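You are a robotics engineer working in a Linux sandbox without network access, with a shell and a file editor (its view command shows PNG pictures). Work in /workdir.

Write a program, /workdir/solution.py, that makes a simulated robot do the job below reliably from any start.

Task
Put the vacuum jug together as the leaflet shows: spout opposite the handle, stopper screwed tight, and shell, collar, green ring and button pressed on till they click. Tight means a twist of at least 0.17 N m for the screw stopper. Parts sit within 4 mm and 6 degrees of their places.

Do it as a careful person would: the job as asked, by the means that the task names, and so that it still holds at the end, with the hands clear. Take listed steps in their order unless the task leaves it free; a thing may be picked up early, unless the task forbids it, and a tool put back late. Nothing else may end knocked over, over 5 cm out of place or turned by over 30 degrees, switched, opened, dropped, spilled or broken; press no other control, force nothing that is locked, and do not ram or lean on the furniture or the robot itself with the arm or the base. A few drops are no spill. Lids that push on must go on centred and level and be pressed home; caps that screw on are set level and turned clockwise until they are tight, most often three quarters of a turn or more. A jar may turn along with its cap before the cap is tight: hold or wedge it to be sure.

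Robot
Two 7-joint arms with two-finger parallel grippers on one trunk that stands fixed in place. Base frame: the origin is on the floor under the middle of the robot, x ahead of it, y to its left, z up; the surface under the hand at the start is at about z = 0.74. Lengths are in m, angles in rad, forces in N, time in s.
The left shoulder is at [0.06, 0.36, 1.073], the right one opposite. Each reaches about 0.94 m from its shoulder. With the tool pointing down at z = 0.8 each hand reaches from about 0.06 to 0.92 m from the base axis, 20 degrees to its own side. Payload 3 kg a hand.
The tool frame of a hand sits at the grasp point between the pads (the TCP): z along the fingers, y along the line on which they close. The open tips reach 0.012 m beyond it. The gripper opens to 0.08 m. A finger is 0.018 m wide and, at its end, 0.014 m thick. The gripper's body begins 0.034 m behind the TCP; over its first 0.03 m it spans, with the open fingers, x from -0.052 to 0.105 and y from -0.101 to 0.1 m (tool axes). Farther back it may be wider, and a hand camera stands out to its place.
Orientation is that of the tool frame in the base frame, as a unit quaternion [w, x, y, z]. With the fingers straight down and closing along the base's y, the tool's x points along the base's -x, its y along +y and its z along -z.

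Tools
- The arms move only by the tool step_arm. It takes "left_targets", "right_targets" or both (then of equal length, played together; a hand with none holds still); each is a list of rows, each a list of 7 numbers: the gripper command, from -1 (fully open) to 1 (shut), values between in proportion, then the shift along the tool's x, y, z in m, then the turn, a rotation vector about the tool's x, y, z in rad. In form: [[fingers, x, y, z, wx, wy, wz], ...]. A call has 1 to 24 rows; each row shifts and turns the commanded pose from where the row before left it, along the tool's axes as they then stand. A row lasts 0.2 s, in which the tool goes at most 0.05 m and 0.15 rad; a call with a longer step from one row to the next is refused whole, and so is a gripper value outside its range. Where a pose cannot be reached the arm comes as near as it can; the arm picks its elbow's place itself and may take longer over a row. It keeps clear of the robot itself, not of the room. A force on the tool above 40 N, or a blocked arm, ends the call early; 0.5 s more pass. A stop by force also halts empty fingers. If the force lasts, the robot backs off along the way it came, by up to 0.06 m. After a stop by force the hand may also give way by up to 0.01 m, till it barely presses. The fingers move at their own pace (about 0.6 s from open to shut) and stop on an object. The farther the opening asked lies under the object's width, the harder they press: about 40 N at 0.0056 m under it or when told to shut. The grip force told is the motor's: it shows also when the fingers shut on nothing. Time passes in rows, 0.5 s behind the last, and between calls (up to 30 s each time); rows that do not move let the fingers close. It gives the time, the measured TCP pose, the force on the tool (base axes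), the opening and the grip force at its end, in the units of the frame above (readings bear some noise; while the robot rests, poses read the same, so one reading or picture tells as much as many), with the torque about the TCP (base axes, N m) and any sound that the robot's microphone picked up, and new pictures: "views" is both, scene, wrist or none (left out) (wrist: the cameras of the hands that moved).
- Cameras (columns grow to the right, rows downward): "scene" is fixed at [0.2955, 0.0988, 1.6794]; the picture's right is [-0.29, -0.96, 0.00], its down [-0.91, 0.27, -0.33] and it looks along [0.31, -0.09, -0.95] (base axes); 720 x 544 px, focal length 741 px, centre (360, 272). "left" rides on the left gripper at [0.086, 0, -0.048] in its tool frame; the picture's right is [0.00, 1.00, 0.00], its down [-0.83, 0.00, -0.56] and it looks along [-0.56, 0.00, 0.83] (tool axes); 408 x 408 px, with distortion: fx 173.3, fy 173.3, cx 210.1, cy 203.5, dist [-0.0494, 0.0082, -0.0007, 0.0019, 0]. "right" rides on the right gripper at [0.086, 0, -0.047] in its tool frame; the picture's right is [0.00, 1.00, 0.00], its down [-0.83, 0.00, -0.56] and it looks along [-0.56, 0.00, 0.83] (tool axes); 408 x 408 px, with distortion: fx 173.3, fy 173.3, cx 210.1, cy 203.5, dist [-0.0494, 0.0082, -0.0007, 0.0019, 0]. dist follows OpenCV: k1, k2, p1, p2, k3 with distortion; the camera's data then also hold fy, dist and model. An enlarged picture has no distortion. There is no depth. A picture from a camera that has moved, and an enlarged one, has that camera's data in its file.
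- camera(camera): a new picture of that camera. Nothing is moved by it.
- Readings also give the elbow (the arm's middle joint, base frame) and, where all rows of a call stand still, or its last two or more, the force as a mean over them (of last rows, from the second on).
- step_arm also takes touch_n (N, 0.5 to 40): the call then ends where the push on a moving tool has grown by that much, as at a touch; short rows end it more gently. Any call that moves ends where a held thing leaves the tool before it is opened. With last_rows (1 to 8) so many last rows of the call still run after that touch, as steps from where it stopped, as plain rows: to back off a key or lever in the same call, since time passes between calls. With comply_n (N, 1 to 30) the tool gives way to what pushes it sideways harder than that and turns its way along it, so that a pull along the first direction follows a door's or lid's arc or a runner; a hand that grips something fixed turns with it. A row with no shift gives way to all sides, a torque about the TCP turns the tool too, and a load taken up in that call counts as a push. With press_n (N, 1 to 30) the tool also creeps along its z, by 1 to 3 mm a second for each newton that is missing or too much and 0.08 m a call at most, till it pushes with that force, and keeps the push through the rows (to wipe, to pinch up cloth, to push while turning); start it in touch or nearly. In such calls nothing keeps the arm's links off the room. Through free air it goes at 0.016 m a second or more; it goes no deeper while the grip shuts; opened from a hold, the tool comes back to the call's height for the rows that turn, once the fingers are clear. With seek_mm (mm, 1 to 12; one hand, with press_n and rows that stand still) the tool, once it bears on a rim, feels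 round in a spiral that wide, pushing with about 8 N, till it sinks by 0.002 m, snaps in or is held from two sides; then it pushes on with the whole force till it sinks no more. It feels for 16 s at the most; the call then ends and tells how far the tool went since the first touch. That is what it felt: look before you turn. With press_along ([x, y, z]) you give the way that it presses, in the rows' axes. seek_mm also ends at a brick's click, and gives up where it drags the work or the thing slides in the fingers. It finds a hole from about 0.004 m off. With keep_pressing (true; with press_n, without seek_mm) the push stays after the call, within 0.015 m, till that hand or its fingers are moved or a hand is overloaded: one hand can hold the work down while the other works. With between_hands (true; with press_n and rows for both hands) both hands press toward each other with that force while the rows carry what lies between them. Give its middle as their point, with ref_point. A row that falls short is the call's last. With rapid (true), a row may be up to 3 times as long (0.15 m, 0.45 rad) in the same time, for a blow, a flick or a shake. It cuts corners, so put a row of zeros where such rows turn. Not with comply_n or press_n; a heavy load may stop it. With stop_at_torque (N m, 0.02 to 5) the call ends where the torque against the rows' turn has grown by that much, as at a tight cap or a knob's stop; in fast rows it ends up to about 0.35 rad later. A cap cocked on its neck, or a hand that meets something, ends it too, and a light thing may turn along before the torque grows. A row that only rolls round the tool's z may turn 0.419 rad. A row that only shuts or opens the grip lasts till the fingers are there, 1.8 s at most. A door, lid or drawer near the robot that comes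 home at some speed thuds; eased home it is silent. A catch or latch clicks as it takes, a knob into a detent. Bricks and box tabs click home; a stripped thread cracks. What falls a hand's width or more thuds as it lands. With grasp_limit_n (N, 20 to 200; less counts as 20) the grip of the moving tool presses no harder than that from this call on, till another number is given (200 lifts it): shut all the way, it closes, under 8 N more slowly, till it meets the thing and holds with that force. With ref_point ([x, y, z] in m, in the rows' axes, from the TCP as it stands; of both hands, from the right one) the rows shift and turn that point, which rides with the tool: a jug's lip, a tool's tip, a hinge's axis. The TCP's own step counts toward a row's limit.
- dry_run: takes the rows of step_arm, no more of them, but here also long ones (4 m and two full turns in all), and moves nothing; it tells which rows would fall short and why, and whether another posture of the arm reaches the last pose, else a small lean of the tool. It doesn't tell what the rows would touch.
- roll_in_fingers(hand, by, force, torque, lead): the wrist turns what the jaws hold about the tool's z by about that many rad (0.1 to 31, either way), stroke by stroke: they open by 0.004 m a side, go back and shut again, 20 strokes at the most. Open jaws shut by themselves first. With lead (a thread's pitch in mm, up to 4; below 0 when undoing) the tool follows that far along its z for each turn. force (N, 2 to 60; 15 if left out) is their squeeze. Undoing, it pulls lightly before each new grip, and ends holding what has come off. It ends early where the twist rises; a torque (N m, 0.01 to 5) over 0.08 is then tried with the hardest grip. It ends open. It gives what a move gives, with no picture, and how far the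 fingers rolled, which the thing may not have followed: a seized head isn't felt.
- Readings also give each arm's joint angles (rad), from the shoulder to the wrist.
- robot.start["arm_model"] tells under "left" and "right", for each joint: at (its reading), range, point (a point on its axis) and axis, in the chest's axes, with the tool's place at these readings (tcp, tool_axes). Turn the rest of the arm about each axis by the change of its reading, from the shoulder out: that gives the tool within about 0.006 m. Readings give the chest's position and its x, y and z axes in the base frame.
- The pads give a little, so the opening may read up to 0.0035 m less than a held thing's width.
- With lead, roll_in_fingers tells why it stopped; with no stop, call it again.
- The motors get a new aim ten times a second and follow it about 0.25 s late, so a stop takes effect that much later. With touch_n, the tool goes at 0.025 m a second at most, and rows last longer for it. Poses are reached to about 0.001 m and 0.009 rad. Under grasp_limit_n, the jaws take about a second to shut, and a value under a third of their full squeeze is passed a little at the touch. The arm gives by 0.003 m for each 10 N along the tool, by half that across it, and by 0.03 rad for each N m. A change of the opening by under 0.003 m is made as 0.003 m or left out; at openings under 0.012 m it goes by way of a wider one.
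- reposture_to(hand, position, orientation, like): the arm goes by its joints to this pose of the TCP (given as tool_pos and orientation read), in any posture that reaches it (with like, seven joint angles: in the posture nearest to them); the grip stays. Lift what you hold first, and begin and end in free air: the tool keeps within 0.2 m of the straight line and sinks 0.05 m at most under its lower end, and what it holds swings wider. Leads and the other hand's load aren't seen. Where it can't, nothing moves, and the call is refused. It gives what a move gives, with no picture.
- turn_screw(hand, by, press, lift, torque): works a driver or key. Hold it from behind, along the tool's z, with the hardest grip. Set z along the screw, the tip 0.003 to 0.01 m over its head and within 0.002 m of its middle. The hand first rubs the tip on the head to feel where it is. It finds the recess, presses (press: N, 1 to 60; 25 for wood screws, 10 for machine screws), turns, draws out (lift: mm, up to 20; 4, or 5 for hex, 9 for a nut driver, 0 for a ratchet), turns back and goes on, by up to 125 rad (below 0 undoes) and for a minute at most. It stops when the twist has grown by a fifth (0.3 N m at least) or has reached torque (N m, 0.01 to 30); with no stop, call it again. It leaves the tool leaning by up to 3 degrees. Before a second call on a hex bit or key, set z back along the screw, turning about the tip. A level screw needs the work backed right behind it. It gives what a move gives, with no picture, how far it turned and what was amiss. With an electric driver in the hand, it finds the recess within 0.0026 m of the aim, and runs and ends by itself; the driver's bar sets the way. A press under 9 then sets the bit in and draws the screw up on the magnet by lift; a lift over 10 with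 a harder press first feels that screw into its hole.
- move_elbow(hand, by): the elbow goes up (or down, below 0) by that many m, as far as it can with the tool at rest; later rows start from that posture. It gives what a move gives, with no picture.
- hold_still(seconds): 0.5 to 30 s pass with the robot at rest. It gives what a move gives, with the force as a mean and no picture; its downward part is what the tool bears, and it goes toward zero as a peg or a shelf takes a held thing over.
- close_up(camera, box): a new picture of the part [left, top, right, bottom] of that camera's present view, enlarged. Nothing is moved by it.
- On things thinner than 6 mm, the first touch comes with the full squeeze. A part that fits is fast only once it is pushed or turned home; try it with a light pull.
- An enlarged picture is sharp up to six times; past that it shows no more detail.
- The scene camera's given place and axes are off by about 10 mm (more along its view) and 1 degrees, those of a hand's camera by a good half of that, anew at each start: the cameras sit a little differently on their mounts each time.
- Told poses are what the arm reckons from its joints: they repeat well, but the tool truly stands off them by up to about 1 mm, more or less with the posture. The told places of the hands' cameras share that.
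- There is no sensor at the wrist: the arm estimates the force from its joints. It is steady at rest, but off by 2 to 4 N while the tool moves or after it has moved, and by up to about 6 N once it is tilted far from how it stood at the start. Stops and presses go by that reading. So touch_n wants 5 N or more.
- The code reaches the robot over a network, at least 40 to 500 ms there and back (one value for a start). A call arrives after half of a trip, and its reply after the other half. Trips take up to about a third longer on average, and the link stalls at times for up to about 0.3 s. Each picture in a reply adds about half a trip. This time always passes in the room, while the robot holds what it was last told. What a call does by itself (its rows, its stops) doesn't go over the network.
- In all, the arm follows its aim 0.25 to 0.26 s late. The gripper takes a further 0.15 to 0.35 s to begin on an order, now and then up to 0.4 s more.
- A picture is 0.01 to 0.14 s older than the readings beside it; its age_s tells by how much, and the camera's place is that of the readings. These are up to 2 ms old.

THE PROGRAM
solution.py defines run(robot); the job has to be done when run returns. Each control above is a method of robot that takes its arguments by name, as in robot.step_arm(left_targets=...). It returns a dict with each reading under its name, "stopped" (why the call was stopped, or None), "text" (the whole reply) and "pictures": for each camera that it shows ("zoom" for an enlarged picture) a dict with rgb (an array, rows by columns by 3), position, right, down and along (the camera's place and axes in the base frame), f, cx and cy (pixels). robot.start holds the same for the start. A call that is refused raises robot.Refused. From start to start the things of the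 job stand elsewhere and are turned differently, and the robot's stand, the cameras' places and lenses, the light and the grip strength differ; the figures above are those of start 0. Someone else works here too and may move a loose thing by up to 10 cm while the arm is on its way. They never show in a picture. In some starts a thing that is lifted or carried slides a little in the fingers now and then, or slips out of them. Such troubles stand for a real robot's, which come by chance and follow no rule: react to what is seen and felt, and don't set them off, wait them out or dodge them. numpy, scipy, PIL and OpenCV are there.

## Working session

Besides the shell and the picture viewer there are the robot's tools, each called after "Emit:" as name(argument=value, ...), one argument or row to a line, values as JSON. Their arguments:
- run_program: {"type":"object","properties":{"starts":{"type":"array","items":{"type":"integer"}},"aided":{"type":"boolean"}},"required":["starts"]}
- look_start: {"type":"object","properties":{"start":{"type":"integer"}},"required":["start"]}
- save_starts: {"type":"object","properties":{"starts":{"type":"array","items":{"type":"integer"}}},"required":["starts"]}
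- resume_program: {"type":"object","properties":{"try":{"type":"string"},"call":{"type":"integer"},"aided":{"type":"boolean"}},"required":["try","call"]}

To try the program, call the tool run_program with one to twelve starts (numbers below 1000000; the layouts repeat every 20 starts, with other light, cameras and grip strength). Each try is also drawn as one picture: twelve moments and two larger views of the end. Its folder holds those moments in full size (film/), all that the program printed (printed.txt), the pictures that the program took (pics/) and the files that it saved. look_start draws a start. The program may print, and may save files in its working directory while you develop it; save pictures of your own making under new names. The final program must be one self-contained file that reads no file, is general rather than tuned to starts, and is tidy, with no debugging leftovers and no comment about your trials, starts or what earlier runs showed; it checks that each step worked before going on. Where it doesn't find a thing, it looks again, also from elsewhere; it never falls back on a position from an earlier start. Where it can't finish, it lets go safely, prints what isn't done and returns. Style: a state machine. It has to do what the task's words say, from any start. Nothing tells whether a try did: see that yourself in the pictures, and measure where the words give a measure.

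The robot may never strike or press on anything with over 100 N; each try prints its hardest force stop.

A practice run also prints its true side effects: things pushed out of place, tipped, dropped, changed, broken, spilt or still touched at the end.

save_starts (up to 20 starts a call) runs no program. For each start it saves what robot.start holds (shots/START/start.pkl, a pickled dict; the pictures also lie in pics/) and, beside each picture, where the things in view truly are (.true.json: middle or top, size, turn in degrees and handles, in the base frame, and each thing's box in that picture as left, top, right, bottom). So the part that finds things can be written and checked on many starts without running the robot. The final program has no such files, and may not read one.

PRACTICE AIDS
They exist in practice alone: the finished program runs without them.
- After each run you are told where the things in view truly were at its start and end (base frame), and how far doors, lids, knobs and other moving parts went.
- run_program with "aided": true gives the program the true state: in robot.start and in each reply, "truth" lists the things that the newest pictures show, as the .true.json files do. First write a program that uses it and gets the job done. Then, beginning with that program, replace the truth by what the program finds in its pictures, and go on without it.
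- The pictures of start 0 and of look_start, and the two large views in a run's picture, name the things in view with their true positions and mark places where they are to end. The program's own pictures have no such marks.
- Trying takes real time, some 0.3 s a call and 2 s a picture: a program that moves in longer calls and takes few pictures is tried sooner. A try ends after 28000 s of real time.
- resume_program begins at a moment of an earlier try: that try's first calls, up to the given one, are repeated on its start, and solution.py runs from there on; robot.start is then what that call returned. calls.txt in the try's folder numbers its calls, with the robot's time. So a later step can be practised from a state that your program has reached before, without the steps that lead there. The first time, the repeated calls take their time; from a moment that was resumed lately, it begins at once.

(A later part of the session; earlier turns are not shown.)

```bash
cd /workdir; cat src/d_arm.py
```

```text
# ---------------------------------------------------------------- the arms

class Camera:
    """A hand camera: where it is told to sit on the tool, and the correction to that."""

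    def __init__(self, picture, tool):
        self.fix = Pose()
        self.mount = Pose()
        self.calibrated = False
        self.lens = View(picture, self, 0.0)
        self.mount = tool.inverse() @ self.lens.told

    def frame(self, tool, points):
        """The square of the picture that shows these points, as far as it can."""
        pixels = self.lens.project(points, tool @ self.mount @ self.fix)
        size = min(self.lens.clear.shape)
        low, high = np.clip(pixels.min(0), 0, size), np.clip(pixels.max(0), 0, size)
        side = int(np.clip((high - low).max(), size / 6, size))
        left, top = np.clip((low + high - side) / 2, 0, size - side).astype(int).tolist()
        return [left, top, left + side, top + side]


class Arm:
    """An arm with its gripper and camera.

    part is the name of what it holds, width that part's width there, and hold its pose in the tool's frame.
    barred lists the tool poses to which it has failed to come down.
    """
    WIDEST = 0.08
    UPPER_ARM, FOREARM, WRIST_OFFSET, HAND = 0.3266, 0.3928, 0.088, 0.207
    ELBOW_SET = 0.255
    ROLL_RANGE = (-3.648, 2.077)
    GIVE = 0.4 * MM
    MOST_ROWS = 24

    def __init__(self, robot, side):
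        self.robot, self.side = robot, side
        self.sign = 1 if side == "left" else -1
        self.shoulder = np.array([0.06, 0.36 * self.sign, 1.073])
        self.fingers = -1.0
        self.part, self.width, self.hold = None, 0.0, Pose()
        self.bias = np.zeros(3)
        self.heard = Counter()
        self.barred = []
        self.read(robot.start)
        self.camera = Camera(robot.start["pictures"][side], self.pose)

    def read(self, reply):
        w, x, y, z = reply[f"{self.side}_orientation"]
        self.pose = Pose(reply[f"{self.side}_tool_pos"] + self.bias, Rotation.from_quat([x, y, z, w]).as_matrix())
        self.push = reply[f"{self.side}_force"][2]
        self.twist = reply[f"{self.side}_moment"][2]
        self.opening = reply[f"{self.side}_grip_width"]
        self.gripping = self.opening > 3 * MM and reply[f"{self.side}_grip_force"] > 1
        self.joints = reply[f"{self.side}_joint angles"]
        self.elbow = np.array(reply[f"{self.side}_elbow"])
        self.stopped = reply["stopped"]
        self.leaning = "leant" in reply.get("text", "") or "blocked" in str(self.stopped)
        self.heard.update(str(reply.get("heard")).split(", "))
        self.time = reply["t"]

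    @property
    def part_pose(self):
        return self.pose @ self.hold

    @property
    def load(self):
        return self.hold.place(SHAPES[self.part].cloud) if self.part else None

    @property
    def spread(self):
        """The opening that the fingers have or are on their way to."""
        return max(self.opening, (1 - self.fingers) * self.WIDEST / 2)

    @property
    def press_way(self):
        """The way (tool axes) to press straight down; the arm gives outward under the load."""
        return (0.2 * heading(bearing(self.shoulder - self.pose.p)) - UP) @ self.pose.R

    def posture(self, tool):
        """Where the raised elbow and the wrist are for a tool pose, and the angle of the last joint."""
        root, elbow = tool.p - self.HAND * tool.axis, self.shoulder + self.UPPER_ARM * UP
        for _ in range(3):
            back = unit(elbow - root - (elbow - root) @ tool.axis * tool.axis)
            wrist = root + self.WRIST_OFFSET * back
            span = np.linalg.norm(wrist - self.shoulder)
            out = (wrist - self.shoulder) / span
            cosine = np.clip((self.UPPER_ARM ** 2 + span ** 2 - self.FOREARM ** 2) / (2 * span * self.UPPER_ARM), -1, 1)
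            elbow = self.shoulder + self.UPPER_ARM * (cosine * out + np.sqrt(1 - cosine ** 2) * unit(UP - out[2] * out))
        middle = np.mean(self.ROLL_RANGE)
        return elbow, wrist, middle + wrap(self.sign * bearing(back @ tool.R) - middle)

    def reaches(self, tool, strictly=True):
        _, wrist, roll = self.posture(tool)
        spare_roll, near, far = (0.15, 0.24, 0.708) if strictly else (0.0, 0.21, 0.714)
        other = self.shoulder * [1, -1, 1]
        if strictly and any(apart(tool.p, pose.p) < 0.025 and np.linalg.norm(tool.R - pose.R) < 0.35 for pose in self.barred):
            return False
        return (near < np.linalg.norm(wrist - self.shoulder) < far
                and min(apart(wrist, other), apart(tool.p - self.HAND * tool.axis, other)) > near + 0.01
                and self.ROLL_RANGE[0] + spare_roll < roll < self.ROLL_RANGE[1] - spare_roll)

    def can_follow(self, way):
        """Asks the robot, without moving, whether the arm gets through these poses."""
        way = [self.pose, *way[::-len(way) // self.MOST_ROWS][::-1]]
        steps = [last.inverse() @ pose for last, pose in zip(way, way[1:])]
        reply = self.robot.dry_run(**{f"{self.side}_targets": [self.row(step.p, turn_of(step.R)) for step in steps]})
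        return "every row is in reach" in reply["text"]

    def roll_left(self, way):
        """How far the last joint can still turn the tool clockwise (1) or anticlockwise (-1)."""
        _, _, roll = self.posture(self.pose)
        return (roll - self.ROLL_RANGE[0] if way * self.sign > 0 else self.ROLL_RANGE[1] - roll) - 0.25

    def sweep(self, start, goal):
        """Poses from start to goal, turning the way round that the last joint allows."""
        swing = bearing(goal.p - self.shoulder) - bearing(start.p - self.shoulder)
        likely = self.sign * (self.posture(goal)[2] - self.posture(start)[2]) + swing
        spin = likely + wrap(bearing(goal.R[:, 1]) - bearing(start.R[:, 1]) - likely)
        lean = turn_of((turn_z(spin) @ start.R).T @ goal.R)
        count = int(max(np.linalg.norm(goal.p - start.p) / 0.04, np.hypot(spin, np.linalg.norm(lean)) / 0.13)) + 1
        return [Pose(start.p + share * (goal.p - start.p), turn_z(share * spin) @ start.R @ turn(share * lean))
                for share in np.arange(1, count + 1) / count]

    def row(self, shift=(0, 0, 0), spin=(0, 0, 0)):
        return [self.fingers, *map(float, shift), *map(float, spin)]

    def rows(self, way, step):
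        rows, last = [], self.pose
        for pose in way:
            shift, spin = pose.p - last.p, turn_of(last.R.T @ pose.R)
            count = int(max(np.linalg.norm(shift) / step, np.linalg.norm(spin) / 0.14)) + 1
            rows += [self.row(shift @ last.R @ turn(spin * i / count) / count, spin / count) for i in range(count)]
            last = pose
        return rows

    def play(self, rows, **options):
        self.read(self.robot.step_arm(**{f"{self.side}_targets": rows}, **options))
        if self.part and not self.gripping:
            part, self.part = self.part, None
            raise Trouble(f"the {part} has left the fingers")

    def move(self, *way, step=0.045):
        """Goes through these poses in free air."""
        rows = self.rows(way, step) + [self.row()]
        for first in range(0, len(rows), self.MOST_ROWS):
            batch, expected = rows[first:first + self.MOST_ROWS], self.pose
            for row in batch:
                expected = expected @ Pose(row[1:4], turn(row[4:]))
            self.play(batch)
            if self.stopped or np.linalg.norm(self.pose.p - expected.p) > 0.015:
                self.barred.append(way[-1])
                raise Trouble(f"the {self.side} arm did not get where it was sent")

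    def raise_elbow(self):
        """Brings the elbow, which wanders on long moves, back up. Tells whether the shoulder allowed it."""
        if np.linalg.norm(self.elbow - self.posture(self.pose)[0]) > 0.03:
            self.read(self.robot.move_elbow(hand=self.side, by=0.3))
        return np.linalg.norm(self.elbow - self.posture(self.pose)[0]) < 0.06 and abs(self.joints[2]) < 1.0

    def unwind(self):
        """Goes, by the joints and in free air, to the plain posture for the present pose."""
        elbow, wrist, roll = self.posture(self.pose)
        swing, upper = bearing(wrist - self.shoulder), elbow - self.shoulder
        lean = np.arctan2(upper @ heading(swing), upper[2]) - self.ELBOW_SET
        like = [-self.sign * swing, lean, 0.0, self.joints[3], 0.0, self.joints[5], roll]
        x, y, z, w = Rotation.from_matrix(self.pose.R).as_quat().tolist()
        self.read(self.robot.reposture_to(hand=self.side, position=self.pose.p.tolist(), orientation=[w, x, y, z],
                                          like=[float(angle) for angle in like]))

    def settle(self, goal):
        """Corrects what a contact or the joints' friction has left of an error in the pose."""
        for _ in range(3):
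            if np.linalg.norm(self.pose.p - goal.p) > 0.6 * MM:
                self.move(goal)

    def descend(self, depth, step):
        """Feels its way straight down. Tells how far short of the depth a touch has stopped it."""
        goal = self.pose.p[2] - depth
        while self.pose.p[2] > goal + MM:
            before = self.pose.p[2]
            self.play(self.rows([self.pose.at_height(goal)], step)[:self.MOST_ROWS], touch_n=6)
            if self.leaning or before - self.pose.p[2] < 1.5 * MM:
                break
            step = min(step, 1.5 * MM) if self.stopped else step
        return self.pose.p[2] - goal

    def set_fingers(self, opening):
        self.fingers = float(np.clip(1 - 2 * opening / self.WIDEST, -1, 1))

    def grip(self, opening, **options):
        self.set_fingers(opening)
        self.play([self.row()], **options)

    def view(self, picture):
        """A picture of this arm's camera. It also tells the tool's pose more finely than the readings."""
        view = View(picture, self.camera, self.opening)
        if self.camera.calibrated:
            self.bias = self.bias + view.tool.p - self.pose.p
            self.pose = view.tool
        return view

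    def look_around(self):
        return self.view(self.robot.camera(camera=self.side)["pictures"][self.side])

    def look_at(self, shape, pose, margin):
        """An enlarged picture of a shape and the margin round it."""
        points = pose.place(shape.extent)[:, None] + margin * np.vstack([np.eye(3), -np.eye(3)])
        box = self.camera.frame(self.pose, points.reshape(-1, 3))
        return self.view(self.robot.close_up(camera=self.side, box=box)["pictures"]["zoom"])

    def hide_part(self, view):
        if self.part:
            view.hide(self.part_pose.place(SHAPES[self.part].hull))
        return view
```

```bash
cd /workdir; cat src/h_job.py | sed -n 1,380p
```

```text
# ---------------------------------------------------------------- the job

SURVEY_STATIONS = [(0.36, 0.28, -0.05), (0.59, 0.28, 0.3), (0.59, 0.05, 0.3), (0.36, 0.05, -0.05)]
CALIBRATION_STATIONS = [(1.6, 0.086, 0.21), (1.2, 0.22, 0.21), (0.2, 0.0, 0.21), (0.2, 0.086, 0.42), (0.0, 0.2, 0.36),
                        (0.0, 0.28, 0.21), (-1.2, 0.22, 0.21), (-2.9, 0.086, 0.21), (-2.9, 0.0, 0.33)]
EXAMINATION_STATIONS = [(0.0, 0.0), (0.6, 0.09), (-0.9, 0.09), (1.5, 0.09), (-1.8, 0.05), (0.3, 0.16)]
MEETING = np.array([0.5, 0.0, 1.15])
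SHELL_BORE_Z = 0.151
FAINT, PLAIN, CLEAR, CERTAIN = 0.22, 0.35, 0.45, 0.75
LIGHT_PRESS = 7
SEAL_NIP = 0.035
MOST_TROUBLES, MOST_TIME = 14, 1450


class Job:
    """The state machine. A state is a method that returns the next state.

    survey -> calibrate -> locate -> (examine) -> choose -> approach -> drag or haul -> survey
                                                                     -> pick -> (hand_over) -> carry
    carry -> set_aside -> choose
          -> aim -> (sleeve) -> insert -> press, release or screw and release -> inspect -> choose
    Trouble in any state leads to recover, and the last state is finish.

    unchecked names a part that has been let go in the jug and not yet been seen there.
    upset names the parts that may have tipped over, each with the places where it was sought in vain.
    """

    def __init__(self, robot):
        self.robot = robot
        self.arms = [Arm(robot, "left"), Arm(robot, "right")]
        self.world = World(self.arms)
        self.views = []
        self.move = None
        self.unchecked = None
        self.upset = {}
        self.jug_lost = False
        self.troubles = 0
        self.setbacks = 0
        self.latched_before = 0
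        self.twists = []
        self.doubts = []

    def run(self):
        state = self.survey
        while state:
            try:
                state = state()
            except (Trouble, self.robot.Refused) as trouble:
                print(f"{state.__name__}: {trouble}")
                self.troubles += 1
                state = self.recover if state != self.finish else None
        if self.latched < sum(STEPS[name].pusher is not None for name in self.world.fitted[1:]):
            self.doubts.append("a joint was not heard to click, or has come open")
        for name in self.world.to_do:
            print(f"Not done: the {name} is not fitted.")
        for reason in self.doubts:
            print(f"Not sure: {reason}.")
        if not self.world.to_do and not self.doubts:
            print("The jug is put together.")

    @property
    def latched(self):
        """How many joints have clicked and not come open again, by what was heard."""
        return sum(arm.heard["snap"] - arm.heard["pop"] for arm in self.arms)

    @property
    def doubtful(self):
        """The upset parts that are too small for the survey to tell how they lie."""
        return [name for name in self.upset if name in TIPPED and name not in JUG_BODIES]

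    @property
    def spent(self):
        return self.troubles > MOST_TROUBLES or self.arm.time > MOST_TIME

    # ------------------------------------------------------------ moving and measuring

    def travel(self, goal, arm=None):
        """Goes up, across and down to the goal, and comes down only with the elbow where the plans have it."""
        arm, obstacles = arm or self.arm, self.world.obstacles()
        way = route(arm, goal, obstacles)
        if apart(arm.pose.p, goal.p) < 0.11 and np.linalg.norm(goal.R - arm.pose.R) < 0.5:
            return arm.move(*way, goal)
        arm.move(*way)
        if not arm.raise_elbow():
            free_air = Pose(arm.shoulder + 0.45 * heading(bearing(goal.p - arm.shoulder)), goal.R).at_height(1.23)
            arm.move(*route(arm, free_air, obstacles), free_air)
            arm.unwind()
            way = route(arm, goal, obstacles)
            arm.move(*way)
            arm.raise_elbow()
        if way[-1].p[2] > goal.p[2] + MM:
            arm.move(goal)

    def rehearse(self, tool):
        """Whether the arm can come down to this pose; if not, the pose is barred from later plans."""
        arm = self.arm
        if arm.can_follow([*route(arm, tool.raised(0.1), self.world.obstacles()), tool.raised(0.1), tool]):
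            return True
        arm.barred.append(tool)
        if len(arm.barred) > 20:
            raise Trouble(f"the {arm.side} arm does not reach as it was planned")
        return False

    def park(self, arm):
        goal = tool_down([0.45, 0.6 * arm.sign, 1.2], 0.5 * arm.sign)
        if apart(arm.pose.p, goal.p) > 0.03:
            self.arm = arm
            self.travel(goal)

    def other(self, arm):
        return self.arms[arm is self.arms[0]]

    def use(self, arm):
        self.park(self.other(arm))
        self.arm = arm

    def overhead(self, point, tool):
        """Where the camera looks straight down on a point, with the hand turned as the tool is."""
        for back in (0.0, CAMERA_OFFSET / 2, CAMERA_OFFSET):
            found = vantage(self.arm, point, facing(tool), self.world.obstacles(), back, 0.1)
            if found:
                return found
        return tool.raised(0.15)

    def measure(self, shape, guess, tools, reach, freedom):
        """Looks at a shape from each of the tool poses. Gives its pose, or None if it is not there."""
        self.views = []
        for tool in tools:
            self.travel(tool)
            self.views.append(self.arm.hide_part(self.arm.look_at(shape, guess, max(reach))))
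            pose = home_in(self.views, shape, guess, reach)
            pose, _ = fit(self.views, shape, pose, freedom, Pose(pose.place(shape.middle)))
            for view in self.views:
                starts = pose, home_in([view], shape, pose, [2 * MM, 2 * MM, 0])
                if all(fit([view], shape, start, doubt(0.3 * MM, 0.3 * MM))[1] < PLAIN for start in starts):
                    return None
        return pose

    def measure_yaw(self, name, pose):
        """Looks at the handle or the spout, if need be from high above. Gives the pose turned to match."""
        arm, shape, yaw = self.arm, POINTERS[name], facing(self.arm.pose)
        found = [turned_to_fit([arm.look_at(shape, pose, 0.015)], shape, pose, 0.3)]
        for (back, height), swing in itertools.product([(0.025, 0.22), (0.045, 0.15)], (0.0, 0.8, -0.8, 1.8, -1.8)):
            if found[-1][1] >= CLEAR or len(found) > 4:
                break
            tool = vantage(arm, top(name, pose), yaw + swing, self.world.obstacles(), back, height)
            if tool:
                self.travel(tool)
                turned, _ = turned_to_fit([arm.look_at(CLOSE[name], pose, 0.07)], shape, pose, np.pi)
                found.append(turned_to_fit([arm.look_at(shape, turned, 0.015)], shape, turned, 0.1))
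        turned, quality = max(found, key=lambda match: match[1])
        if quality < PLAIN:
            raise Trouble(f"it is not to be seen how the {name} is turned")
        return turned

    def measure_hold(self):
        """Looks how the part sits in the fingers, since it may have slid. Tells whether that could be seen.

        The seal is out of shape while it is nipped across its middle; only the grip's force tells of it then.
        """
        arm = self.arm
        if arm.part == "seal" and arm.width > SEAL_NIP:
            return True
        if slanted(arm.hold) and SHAPES[arm.part].height > 0.05:
            return self.measure_swing()
        shape = CLOSE[arm.part]
        view = arm.look_at(SHAPES["collar"] if arm.part == "collar" else shape, arm.part_pose, 4 * MM)
        sideways = arm.part != "cushion"
        tilt = sideways and shape.height < 0.1
        pose = home_in([view], shape, arm.part_pose, [0, 2 * MM * sideways, 5 * MM], arm.pose.R)
        pose, quality = fit([view], shape, pose, [0, MM * sideways, MM, 0.01 * tilt, 0.02 * tilt, 0],
                            Pose(pose.place(shape.middle), arm.pose.R))
        if quality < CLEAR and tilt:
            other = self.swung(view, shape, 0.0)
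            pose, quality = other if other[1] >= min(CERTAIN, max(quality, FAINT) + 0.35) else (pose, quality)
        if quality < FAINT and sideways:
            return False
        if arm.part == "collar":
            turned, quality = turned_to_fit([view], SHAPES["collar"], pose, 0.1)
            pose = turned if quality >= CLEAR else pose
        arm.hold = arm.pose.inverse() @ pose
        return arm.part != "shell" or self.measure_skirt() or quality >= CLEAR

    def measure_skirt(self):
        """Finds from its lower end how the upright shell hangs, if the steel stands out from what lies behind."""
        arm = self.arm
        view = arm.look_at(SKIRT, arm.part_pose, 8 * MM)
        pose, self.views = arm.part_pose, [view]
        neck = Pose(top("shell", pose))
        skirt, _ = fit([view], SKIRT, home_in([view], SKIRT, pose, [8 * MM, 8 * MM, 0]), doubt(MM, 0))
        pose = neck @ Pose(R=turn_between(pose.axis, neck.p - skirt.p)) @ neck.inverse() @ pose
        pose, quality = fit([view], SKIRT, pose, doubt(0, 0, 0.005), neck)
        if quality >= CLEAR:
            arm.hold = arm.pose.inverse() @ pose
        return quality >= CLEAR

    def measure_swing(self):
        """Finds how far a tall part, held at a slant, has swung toward plumb between the pads."""
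        arm, shape = self.arm, SHAPES[self.arm.part]
        axis, up = arm.hold.axis, arm.pose.R[2]
        plumb = wrap(np.arctan2(up[0], up[2]) - np.arctan2(axis[0], axis[2]))
        pose, quality = self.swung(arm.look_at(shape, arm.part_pose, 0.3 * shape.height), shape, plumb)
        if quality >= PLAIN:
            arm.hold = arm.pose.inverse() @ pose
        return quality >= PLAIN

    def swung(self, view, shape, likely):
        """Fits the held part to the view, supposing that it has slid and swung between the pads."""
        arm, hinge = self.arm, Pose([0, 0, PAD])
        poses = [arm.pose @ hinge @ Pose(R=turn([0, swing, 0])) @ hinge.inverse() @ arm.hold
                 for swing in np.arange(min(likely, 0) - 0.15, max(likely, 0) + 0.16, 0.03)]
        pose, _ = best_match([view], shape, poses, grid(MM, [4 * MM, 2 * MM, 9 * MM]) @ arm.pose.R.T, MM, 8)
        return fit([view], shape, pose, [2 * MM, MM, 2 * MM, 0.03, 0.03, 0.02], arm.pose)

    def check_hold(self):
        if not self.measure_hold():
            raise Trouble(f"the {self.arm.part} does not sit right in the fingers")

    def line_up(self, goal):
        """Brings the held part to the goal, coming at it anew until the arm lands true."""
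        arm = self.arm
        pilot = SHELL_BORE_Z * UP * (arm.part == "shell")
        for attempt in range(8):
            tool = goal @ arm.hold.inverse()
            aside = Pose(tool.p + 3 * MM * unit(np.cross(tool.p - arm.shoulder, UP)) + 4 * MM * UP, tool.R)
            arm.move(aside, tool.raised(4 * MM), tool, step=0.02)
            self.check_hold()
            pose, slack = arm.part_pose, 1 + 0.2 * attempt
            lean = np.linalg.norm(pose.axis - goal.axis) * SHAPES[arm.part].height
            if apart(pose.place(pilot), goal.place(pilot)) < 0.3 * MM * slack and lean < MM * slack:
                return

    def push_home(self, most):
        """Pushes down by small steps until it clicks or the force has grown by most; then eases off."""
        arm, idle = self.arm, self.arm.push
        for _ in range(14):
            if self.latched > self.latched_before or arm.push - idle > most:
                break
            arm.play([arm.row(1.3 * MM * arm.press_way)])
        arm.play([arm.row(-arm.GIVE * max(arm.push - idle - 3, 0) * arm.press_way)])

    def take(self, arm, name, pose, width, side=0.0):
        """Closes the fingers on a part, whose middle then lies so far to the side."""
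        before, nip = arm.spread, SEAL_NIP * (name == "seal" and width > SEAL_NIP)
        arm.grip(nip, grasp_limit_n=STEPS[name].squeeze)
        if not (arm.gripping and -0.008 < arm.opening - (nip or width) < 0.002):
            arm.grip(before)
            raise Trouble(f"the fingers have missed the {name}")
        arm.part, arm.width, arm.hold = name, width, arm.pose.inverse() @ pose
        arm.hold.p[1] += side - arm.hold.place(CLOSE[name].middle)[1]

    def let_go(self):
        """Opens the fingers and draws them back. If they jam against something, they try a little higher."""
        arm = self.arm
        arm.part, opening = None, min(arm.width + (0.007 if arm.pose.tilt > 3 else 0.018), arm.WIDEST)
        for _ in range(3):
            arm.grip(opening)
            if arm.opening > opening - 2.5 * MM:
                break
            arm.grip(0)
            arm.move(arm.pose.raised(4 * MM))
        arm.move(arm.pose @ Pose([0, 0, -0.045]), step=0.02)

    # ------------------------------------------------------------ states: finding things

    def survey(self):
        """Takes pictures of the whole table, from other angles each time."""
        yaw = (0.0, 0.4, -0.4)[self.troubles % 3]
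        self.views = []
        for arm in sorted(self.arms, key=lambda arm: arm is not self.arm):
            self.use(arm)
            arm.set_fingers(arm.WIDEST)
            for x, y, pitch in SURVEY_STATIONS:
                self.travel(tool_down([x, y * arm.sign - 0.01, 1.1], yaw, pitch))
                self.views.append(arm.look_around())
        return self.locate if all(arm.camera.calibrated for arm in self.arms) else self.calibrate

    def calibrate(self):
        """Looks at the foot from many sides to learn how each camera sits on its hand."""
        self.world.fixtures = find_leaflet(self.views).place(LEAFLET.cloud)
        foot, shape = find_part(self.views, "foot", self.world.fixtures, step=8 * MM), SHAPES["foot"]
        if foot is None:
            raise Trouble("the foot is not to be seen")
        for arm in sorted(self.arms, key=lambda arm: arm is not self.arm):
            if arm.camera.calibrated:
                continue
            self.use(arm)
            views, mounts = [], []
            for roll, back, height in CALIBRATION_STATIONS:
                yaw = bearing(foot.p - arm.shoulder) + arm.sign * roll
                tool = vantage(arm, foot.place(shape.height * UP), yaw, self.world.fixtures, back, height)
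                if tool:
                    self.travel(tool)
                    views.append(arm.look_at(shape, foot, 0.02))
                    mounts.append(arm.pose.inverse() @ views[-1].told)
            foot, agreeing = calibrate(arm.camera, views, foot) if views else (foot, 0)
            if agreeing < max(3, 0.7 * len(views)):
                arm.camera.fix = Pose()
                raise Trouble("the views of the foot do not agree")
            arm.camera.mount = Pose(np.mean([mount.p for mount in mounts], 0),
                                    Rotation.from_matrix([mount.R for mount in mounts]).mean().as_matrix())
            arm.camera.calibrated = True
        self.world.place_jug(foot.p)
        return self.locate

    def find_jug(self, taken):
        """Looks in the views for the jug round its last place."""
        world = self.world
        outermost = [name for name in JUG_BODIES if name in world.fitted][-1]
        for name in [self.unchecked] * (self.unchecked in JUG_BODIES) + [outermost]:
            area = world.parts["foot"].p[:2] + [[-0.15], [0.15]]
            pose = find_part(self.views, name, taken, area, base=seat_height(name))
            if pose:
                if self.jug_lost or apart(pose.p, world.parts["foot"].p) > 0.012:
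                    world.place_jug(pose.p, pose.yaw)
                self.jug_lost = False
                return
        if self.jug_lost:
            raise Trouble("the jug is not to be seen")

    def find_loose(self, name, taken):
        """Looks in the views for a loose part: where the parts usually stand, then all over the table."""
        table, pose = self.world.table, None
        if not self.upset.get(name):
            pose = find_part(self.views, name, taken, may_lie=name == "shell" or name in self.upset)
        if pose is None and table:
            taken = np.vstack([taken, *self.upset.setdefault(name, [])])
            pose = find_part(self.views, name, taken, table.outline, may_lie=True)
        if pose is None:
            self.upset[name] = []
            raise Trouble(f"the {name} is not to be seen")
        return pose

    def locate(self):
        """Finds the leaflet, the loose parts and the free table in the survey's pictures."""
        world, views = self.world, self.views
        leaflet = find_leaflet(views)
        known = [leaflet.place(LEAFLET.cloud)]
        self.find_jug(known[0])
        for view in views:
            view.hide(leaflet.place(LEAFLET.hull))
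        parts = {}
        self.upset = {**{name: [] for name, pose in world.parts.items() if pose.stance != STANDING}, **self.upset}
        for name in world.fitted + [name for name in SEARCH_ORDER if name in world.to_do and name != self.unchecked]:
            pose = world.parts[name] if name in world.fitted else self.find_loose(name, np.vstack([*known, world.fixtures]))
            parts[name] = pose
            known.append(pose.place(SHAPES[name].cloud))
            for view in views:
                view.hide(pose.place(SHAPES[name].hull))
        if world.table is None:
            world.table = TableMap(views, parts.values(), np.vstack(known))
        world.parts, world.fixtures = parts, np.vstack([known[0], world.table.foreign])
        return self.choose

    def examine(self):
        """Looks from close by how a small part that may have tipped over has come to rest."""
        world, name = self.world, self.doubtful[0]
        shape = SHAPES[name]
        spot = upright(world.parts[name].place(shape.middle)).at_height(TABLE_Z)
        views = []
        for arm in sorted(self.arms, key=lambda arm: apart(arm.shoulder, spot.p)):
            for swing, back in EXAMINATION_STATIONS:
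                yaw = bearing(spot.p - arm.shoulder) + arm.sign * swing
                tool = len(views) < 3 and vantage(arm, spot.p, yaw, world.obstacles(), back, 0.15)
                if tool:
                    self.use(arm)
                    self.travel(tool)
                    views.append(arm.look_at(shape, spot, 0.03))
        pose, quality = find_stance(views, name, spot.p) if views else (None, 0.0)
        if quality < CLEAR:
            self.upset[name].append(spot.p)
            raise Trouble(f"what was taken for the {name} is something else")
        world.parts[name] = pose
        del self.upset[name]
        return self.choose

    def seek_jug(self):
        """With a part in the hand, looks from high up for where the jug has gone."""
```

```bash
cd /workdir; cat src/h_job.py | sed -n 380,720p
```

```text
        """With a part in the hand, looks from high up for where the jug has gone."""
        arm, world = self.arm, self.world
        jug = world.parts["foot"].p
        height = max(top(name, world.parts[name])[2] for name in world.fitted) - TABLE_Z + 0.16 + SHAPES[arm.part].height
        self.views = []
        for swing, back in ((0.9, 0.0), (0.3, 0.2), (0.0, -0.08), (-0.9, 0.1), (-1.8, 0.0)):
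            yaw = bearing(jug - arm.shoulder) + arm.sign * swing + 0.3 * (self.troubles % 2)
            tool = vantage(arm, jug, yaw, world.obstacles(), back, max(height, 0.3))
            if tool:
                self.travel(arm.pose.at_height(max(arm.pose.p[2], tool.p[2])))
                self.travel(tool)
                self.views.append(arm.hide_part(arm.look_around()))
        self.find_jug(world.obstacles(*world.fitted))
        return self.carry

    # ------------------------------------------------------------ states: moving a part

    def choose(self):
        if self.unchecked:
            return self.inspect
        if not self.world.to_do or self.spent:
            return self.finish
        if self.doubtful:
            return self.examine
        self.move, self.setbacks = self.world.next_move(), 0
        return self.approach

    def approach(self):
        """Looks at the part from close by, and brings the open fingers over it."""
        world, (kind, name, arm, hold) = self.world, self.move[:4]
        self.use(arm)
        pose = world.parts[name]
        tool = pose @ hold.inverse()
        if not self.rehearse(tool):
            return self.choose
        arm.set_fingers(pins(name, pose)[1] if kind == DRAG else approach_opening(kind, name, pose))
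        if pose.stance == LYING:
            seen = self.measure(SHAPES[name], pose, [tool.raised(0.14), tool.raised(0.07)],
                                [0.008, 0.008, 0], doubt(2 * MM, 0, 0, 0.03))
        else:
            seen = self.measure((FITTED if kind == HAUL else CLOSE)[name], pose,
                                [self.overhead(summit(name, pose), tool), tool.raised(0.045)],
                                [0.008, 0.008, 0.002], doubt(MM, MM))
        if seen is None:
            raise Trouble(f"the {name} is no longer where it was")
        if name == "collar" and pose.stance == STANDING:
            seen = self.measure_yaw(name, seen)
        world.parts[name] = seen
        tool = seen.at_height(pose.p[2]) @ hold.inverse()
        if arm.pose.p[2] > tool.p[2] + 0.08:
            self.travel(tool.raised(0.045))
        arm.move(tool.raised(0.035), step=0.02)
        if arm.descend(arm.pose.p[2] - tool.p[2], 0.005) > (8 * MM if kind == DRAG else 3 * MM):
            arm.barred.append(tool)
            raise Trouble(f"something is in the way over the {name}")
        return {DRAG: self.drag, HAUL: self.haul}.get(kind, self.pick)

    def drag(self):
        """Pins the part with the fingertips and slides it. It may lag behind, so it is looked for anew."""
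        arm, move = self.arm, self.move
        goal = (move.target @ move.hold.inverse()).at_height(arm.pose.p[2])
        rows = [arm.row()] * 5 + arm.rows(arm.sweep(arm.pose, goal), 0.008)
        arm.play(rows, press_n=LIGHT_PRESS, press_along=(-UP @ arm.pose.R).tolist())
        self.world.parts[move.name] = move.target
        arm.move(arm.pose.raised(0.07), step=0.02)
        return self.survey

    def haul(self):
        """Carries the whole jug a little way, just over the table."""
        _, name, arm, _, target, _ = self.move
        self.take(arm, name, self.world.parts[name], STEPS[name].width)
        arm.part, lifted = None, arm.pose.raised(0.01)
        arm.move(lifted, (target @ arm.hold.inverse()).at_height(lifted.p[2]), step=0.008)
        arm.descend(0.015, 1.5 * MM)
        self.world.place_jug(target.p)
        self.let_go()
        return self.survey

    def pick(self):
        kind, name, arm, hold = self.move[:4]
        pose = self.world.parts[name]
        self.take(arm, name, pose, grasp_width(kind, name), hold.place(CLOSE[name].middle)[1])
        del self.world.parts[name]
        self.upset.pop(name, None)
        arm.move(arm.pose.raised(0.03 + 0.8 * SHAPES[name].height * (pose.stance == LYING)), step=0.012)
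        self.check_hold()
        return self.carry

    def hand_over(self):
        """Turns a part over: the hands meet face to face in free air, and the other one takes it by its top."""
        giver, name = self.arm, self.arm.part
        taker = self.other(giver)
        waiting = {arm: tool_down(MEETING + [0, 0.2 * arm.sign, 0.05], np.pi / 4) for arm in self.arms}
        across = {arm: Pose(MEETING, turn([-arm.sign * np.pi / 2, 0, 0]) @ waiting[arm].R) for arm in self.arms}
        taker.set_fingers(2 * SHAPES[name].radius + 0.018)
        for arm in (giver, taker):
            self.travel(waiting[arm], arm)
        self.check_hold()
        grasp, back = STEPS[name].grasp * UP, Pose([0, 0, -0.07])
        offer = Pose(MEETING, across[giver].R @ turn_between(giver.hold.axis, UP)) @ Pose(-giver.hold.place(grasp))
        try:
            giver.move(offer)
            reach = Pose(giver.part_pose.place(grasp), across[taker].R)
            taker.move(reach @ back)
            taker.move(reach, step=0.015)
            self.take(taker, name, giver.part_pose, 2 * SHAPES[name].radius)
            self.arm, giver.part = taker, None
        finally:
            empty = self.other(self.arm)
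            empty.grip(2 * SHAPES[name].radius + 0.018)
            empty.move(empty.pose @ back, step=0.02)
            empty.move(waiting[empty])
            self.arm.move(waiting[self.arm])
        self.use(taker)
        self.check_hold()
        return self.carry

    def carry(self):
        """Decides, by how the part really sits in the hand, where and how it is to be set down."""
        arm, world, name = self.arm, self.world, self.arm.part
        if arm.hold.axis[2] > 0.5:
            return self.hand_over
        for kind, targets, least_gap in world.destinations(self.move, arm):
            move = world.placing(kind, name, arm, arm.hold, targets, ROOMY)
            if move.gap > least_gap:
                if not self.rehearse(move.target @ arm.hold.inverse()):
                    return self.carry
                self.move = move
                return self.aim if kind == FIT else self.set_aside
        raise Trouble(f"there is no place for the {name}")

    def set_aside(self):
        arm, name, target = self.arm, self.move.name, self.move.target
        for _ in range(3):
            self.travel(target.raised(0.03) @ arm.hold.inverse())
            if self.measure_hold() and np.linalg.norm(arm.part_pose.axis - target.axis) < 0.03:
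                break
        arm.move(target.raised(0.012) @ arm.hold.inverse(), step=0.01)
        arm.descend(gap_under(name, arm.part_pose) + 8 * MM, 1.5 * MM)
        pose = arm.part_pose
        if gap_under(name, pose) > 8 * MM:
            self.world.fixtures = np.vstack([self.world.fixtures, pose.p])
            raise Trouble(f"something is in the way under the {name}")
        pose = self.world.parts[name] = on_table(name, pose if self.move.kind == SHIFT else upright(pose.p, pose.yaw))
        self.let_go()
        if slanted(arm.hold) or not self.measure(CLOSE[name], pose, [arm.pose], [0.005, 0.005, 0], doubt(MM, 0)):
            self.upset[name] = []
        return self.choose

    # ------------------------------------------------------------ states: fitting a part

    def aim(self):
        """Measures, with the hand that holds the part, where the jug stands."""
        arm, world, name, target = self.arm, self.world, self.move.name, self.move.target
        step = STEPS[name]
        tool, onto = target @ arm.hold.inverse(), world.parts[step.onto]
        tools = [self.overhead(top(step.onto, onto), tool)] + [tool.raised(step.entry + 0.02)] * (name != "shell")
        seen = self.measure(FITTED[step.onto], onto, tools, [0.006, 0.006, 0.002], doubt(MM, MM))
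        if seen is None:
            self.jug_lost = True
            raise Trouble("the jug is no longer where it was")
        world.place_jug(seen.p)
        if name == "basket":
            views, seal = self.views[:1], seen.raised(STEPS["seal"].seat - STEPS["collar"].seat)
            bore, quality = fit(views, SEAL_BORE, home_in(views, SEAL_BORE, seal, [2 * MM, 2 * MM, 0]), doubt(MM, 0))
            seen = Pose(0.7 * bore.p + 0.3 * seen.p) if quality >= CLEAR else seen
        self.move = self.move._replace(target=Pose(seen.at_height(target.p[2]).p, target.R))
        return self.sleeve if name == "shell" else self.insert

    def sleeve(self):
        """Lowers the shell over the liner, and aims its neck at the liner's and its skirt at the foot."""
        arm, target, foot = self.arm, self.move.target, self.world.parts["foot"]
        self.travel(target.raised(0.182) @ arm.hold.inverse())
        self.check_hold()
        arm.move(target.raised(0.175) @ arm.hold.inverse())
        if arm.descend(0.13, 0.005) > 3 * MM:
            raise Trouble("the shell does not go over the liner")
        self.check_hold()
        self.views[0].hide(arm.part_pose.place(SHAPES["shell"].hull))
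        shape = SHAPES["foot"]
        seen, quality = fit(self.views, shape, home_in(self.views, shape, foot, [3 * MM, 3 * MM, 0]), doubt(MM, 0))
        if quality >= PLAIN:
            base = seen.at_height(target.p[2]).p
            leaning = turn_between(UP, target.place(SHELL_BORE_Z * UP) - base)
            self.move = self.move._replace(target=Pose(base, leaning @ target.R))
        return self.insert

    def insert(self):
        arm, name, target = self.arm, self.move.name, self.move.target
        step = STEPS[name]
        self.latched_before, self.twists = self.latched, []
        self.line_up(target.raised(step.entry + 3 * MM))
        lowest = target.p[2] + step.grasp + step.rest - 2 * MM
        for feel in (False, True):
            if feel:
                arm.play([arm.row()] * 2, press_n=8, seek_mm=3)
                arm.move(arm.pose.at_height(max(arm.pose.p[2], lowest)))
            arm.descend(arm.pose.p[2] - lowest, 1.5 * MM)
            if arm.part_pose.p[2] - target.p[2] < step.rest + 3 * MM:
                arm.part, self.unchecked, self.setbacks = None, name, 0
                return self.screw if name == "stopper" else self.release if step.pusher is None else self.press
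        raise Trouble(f"the {name} does not go in")

    def press(self):
        """Presses the part on till it clicks: in the grip, and if that slips, with the fingertips."""
        arm, name = self.arm, self.move.name
        self.push_home(28)
        self.let_go()
        if self.latched <= self.latched_before:
            arm.grip(STEPS[name].pusher)
            arm.descend(0.06, 1.5 * MM)
            self.push_home(33)
            arm.move(arm.pose.raised(0.04), step=0.02)
        return self.inspect

    def screw(self):
        """Turns the stopper clockwise till the twist rises.

        The hand presses the jug to the table, so that it turns along only at well over the twist asked for.
        """
        arm, twists = self.arm, self.twists
        grasp = self.world.seats("stopper")[0].raised(0.037)
        first, last = len(twists), len(twists) + (13 if twists else 45)
        for regrip in range(7):
            if regrip or arm.roll_left(1) < 1 or not arm.gripping:
                self.grip_anew(grasp)
            pressing = dict(press_n=LIGHT_PRESS, press_along=arm.press_way.tolist(), keep_pressing=True)
            arm.play([arm.row()] * 5, **pressing)
            done = False
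            while not done and arm.gripping and arm.roll_left(1) > 0.3 and arm.pose.p[2] > grasp.p[2] - 5.5 * MM:
                pressing["press_along"] = arm.press_way.tolist()
                arm.play([arm.row(spin=[0, 0, 0.12])] * 3, **pressing)
                twists.append(arm.twist)
                done = len(twists) >= last or self.twist_rise(1) > 0.55 or (len(twists) >= first + 3 and self.twist_rise(3) > 0.2)
            arm.play([arm.row(-arm.GIVE * LIGHT_PRESS * arm.press_way)])
            if done:
                break
        return self.release

    def twist_rise(self, strokes):
        """By how much the twist of the last strokes lies over that of the free turns."""
        return np.mean(self.twists[-strokes:]) - np.median(self.twists[:-3]) if len(self.twists) > 8 else 0.0

    def grip_anew(self, grasp):
        """Opens the fingers, winds the wrist back and takes the stopper again."""
        arm = self.arm
        arm.grip(0.066)
        start = tool_down(grasp.p, facing(arm.pose))
        if apart(arm.pose.p, grasp.p) > 0.005:
            self.travel(start.raised(0.04))
        back = max(arm.roll_left(-1), 0)
        arm.move(*(start.turned(-by) for by in np.linspace(0, back, 20)))
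        arm.settle(start.turned(-back))
        arm.grip(0, grasp_limit_n=200)
        if abs(arm.opening - STEPS["stopper"].width) > 2.5 * MM:
            raise Trouble("the fingers have missed the stopper")

    def release(self):
        self.let_go()
        return self.inspect

    def inspect(self):
        """Checks from two sides that the part sits level and at its height."""
        world, (_, name, arm, hold, target, _) = self.world, self.move
        self.use(arm)
        seat = world.parts[name] = upright(world.seats(name)[0].p, target.yaw)
        tool = seat.turned(0.4 * self.setbacks) @ hold.inverse()
        tool = tool_down(tool.p, facing(arm.pose if name == "stopper" and not self.setbacks else tool))
        seen = self.measure(FITTED[name], seat.raised(3 * MM), [tool.raised(0.045), self.overhead(top(name, seat), tool)],
                            [0.004, 0.004, 0.007], doubt(MM, MM, 0.03))
        if seen is None:
            self.jug_lost, self.setbacks = True, self.setbacks + 1
            self.unchecked = name if self.setbacks < 2 else None
            raise Trouble(f"the {name} is not to be seen in the jug")
        unpressed = self.upset.pop(name, None) is not None and STEPS[name].pusher is not None
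        home = seen.p[2] - seat.p[2] < 2.5 * MM and seen.tilt < 0.07 and not unpressed
        if not home and name != "stopper":
            world.parts[name], self.unchecked = upright(seen.p, seat.yaw), None
            self.troubles += 1
            return self.choose
        if name in ("shell", "seal", "collar", "stopper"):
            before = world.parts["shell"]
            shell = world.parts["shell"] = self.measure_yaw("shell", Pose(seen.at_height(before.p[2]).p, before.R))
            world.place_jug(seen.p, shell.yaw)
            if name == "collar" and abs(wrap(self.measure_yaw(name, upright(seen.p, seat.yaw)).yaw - shell.yaw)) > 0.1:
                self.doubts.append("the spout does not seem to be opposite the handle")
            if name == "stopper" and not (home and (abs(wrap(shell.yaw - before.yaw)) > 0.25 or self.twist_rise(1) > 0.55)):
                self.troubles += 1
                return self.finish if self.spent or len(self.twists) > 80 else self.screw
        world.fitted.append(name)
        world.place_jug(world.parts["foot"].p)
        self.unchecked = None
        return self.choose

    # ------------------------------------------------------------ states: trouble and the end

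    def recover(self):
        """Gets the hand clear and takes the job up again. A part that keeps giving trouble is set down first."""
        arm = self.arm
        if self.troubles > MOST_TROUBLES + 3:
            return self.finish
        arm.play([arm.row()] * 3)
        if not arm.part:
            arm.grip(min(arm.opening + 0.008, arm.WIDEST))
        if arm.pose.p[2] < 1.0 + 0.1 * (arm.part == "shell"):
            arm.move(arm.pose.raised(0.2 if arm.part == "shell" else 0.1), step=0.02)
        if arm.part:
            self.setbacks += 1
            if self.move.kind == FIT and (self.setbacks > 2 or self.spent):
                self.move = self.move._replace(kind=ASIDE, target=None)
            return self.seek_jug if self.jug_lost and not self.spent else self.carry
        if self.spent:
            return self.finish
        if self.move and self.move.name in self.world.to_do and not self.unchecked:
            name = self.move.name
            self.upset.setdefault(name, [])
            if name not in self.world.parts and self.move.kind == FIT and apart(arm.pose.p, self.move.target.p) < 0.03:
                self.unchecked, self.setbacks = name, 1
        return self.inspect if self.unchecked and not self.jug_lost else self.survey

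    def finish(self):
        """Takes both hands clear. What is still held is lowered till it rests."""
        arm = self.arm
        if arm.part:
            arm.descend(gap_under(arm.part, arm.part_pose) + 3 * MM, 3 * MM)
            self.let_go()
        for arm in sorted(self.arms, key=lambda arm: arm is not self.arm):
            self.park(arm)


def run(robot):
    Job(robot).run()
```

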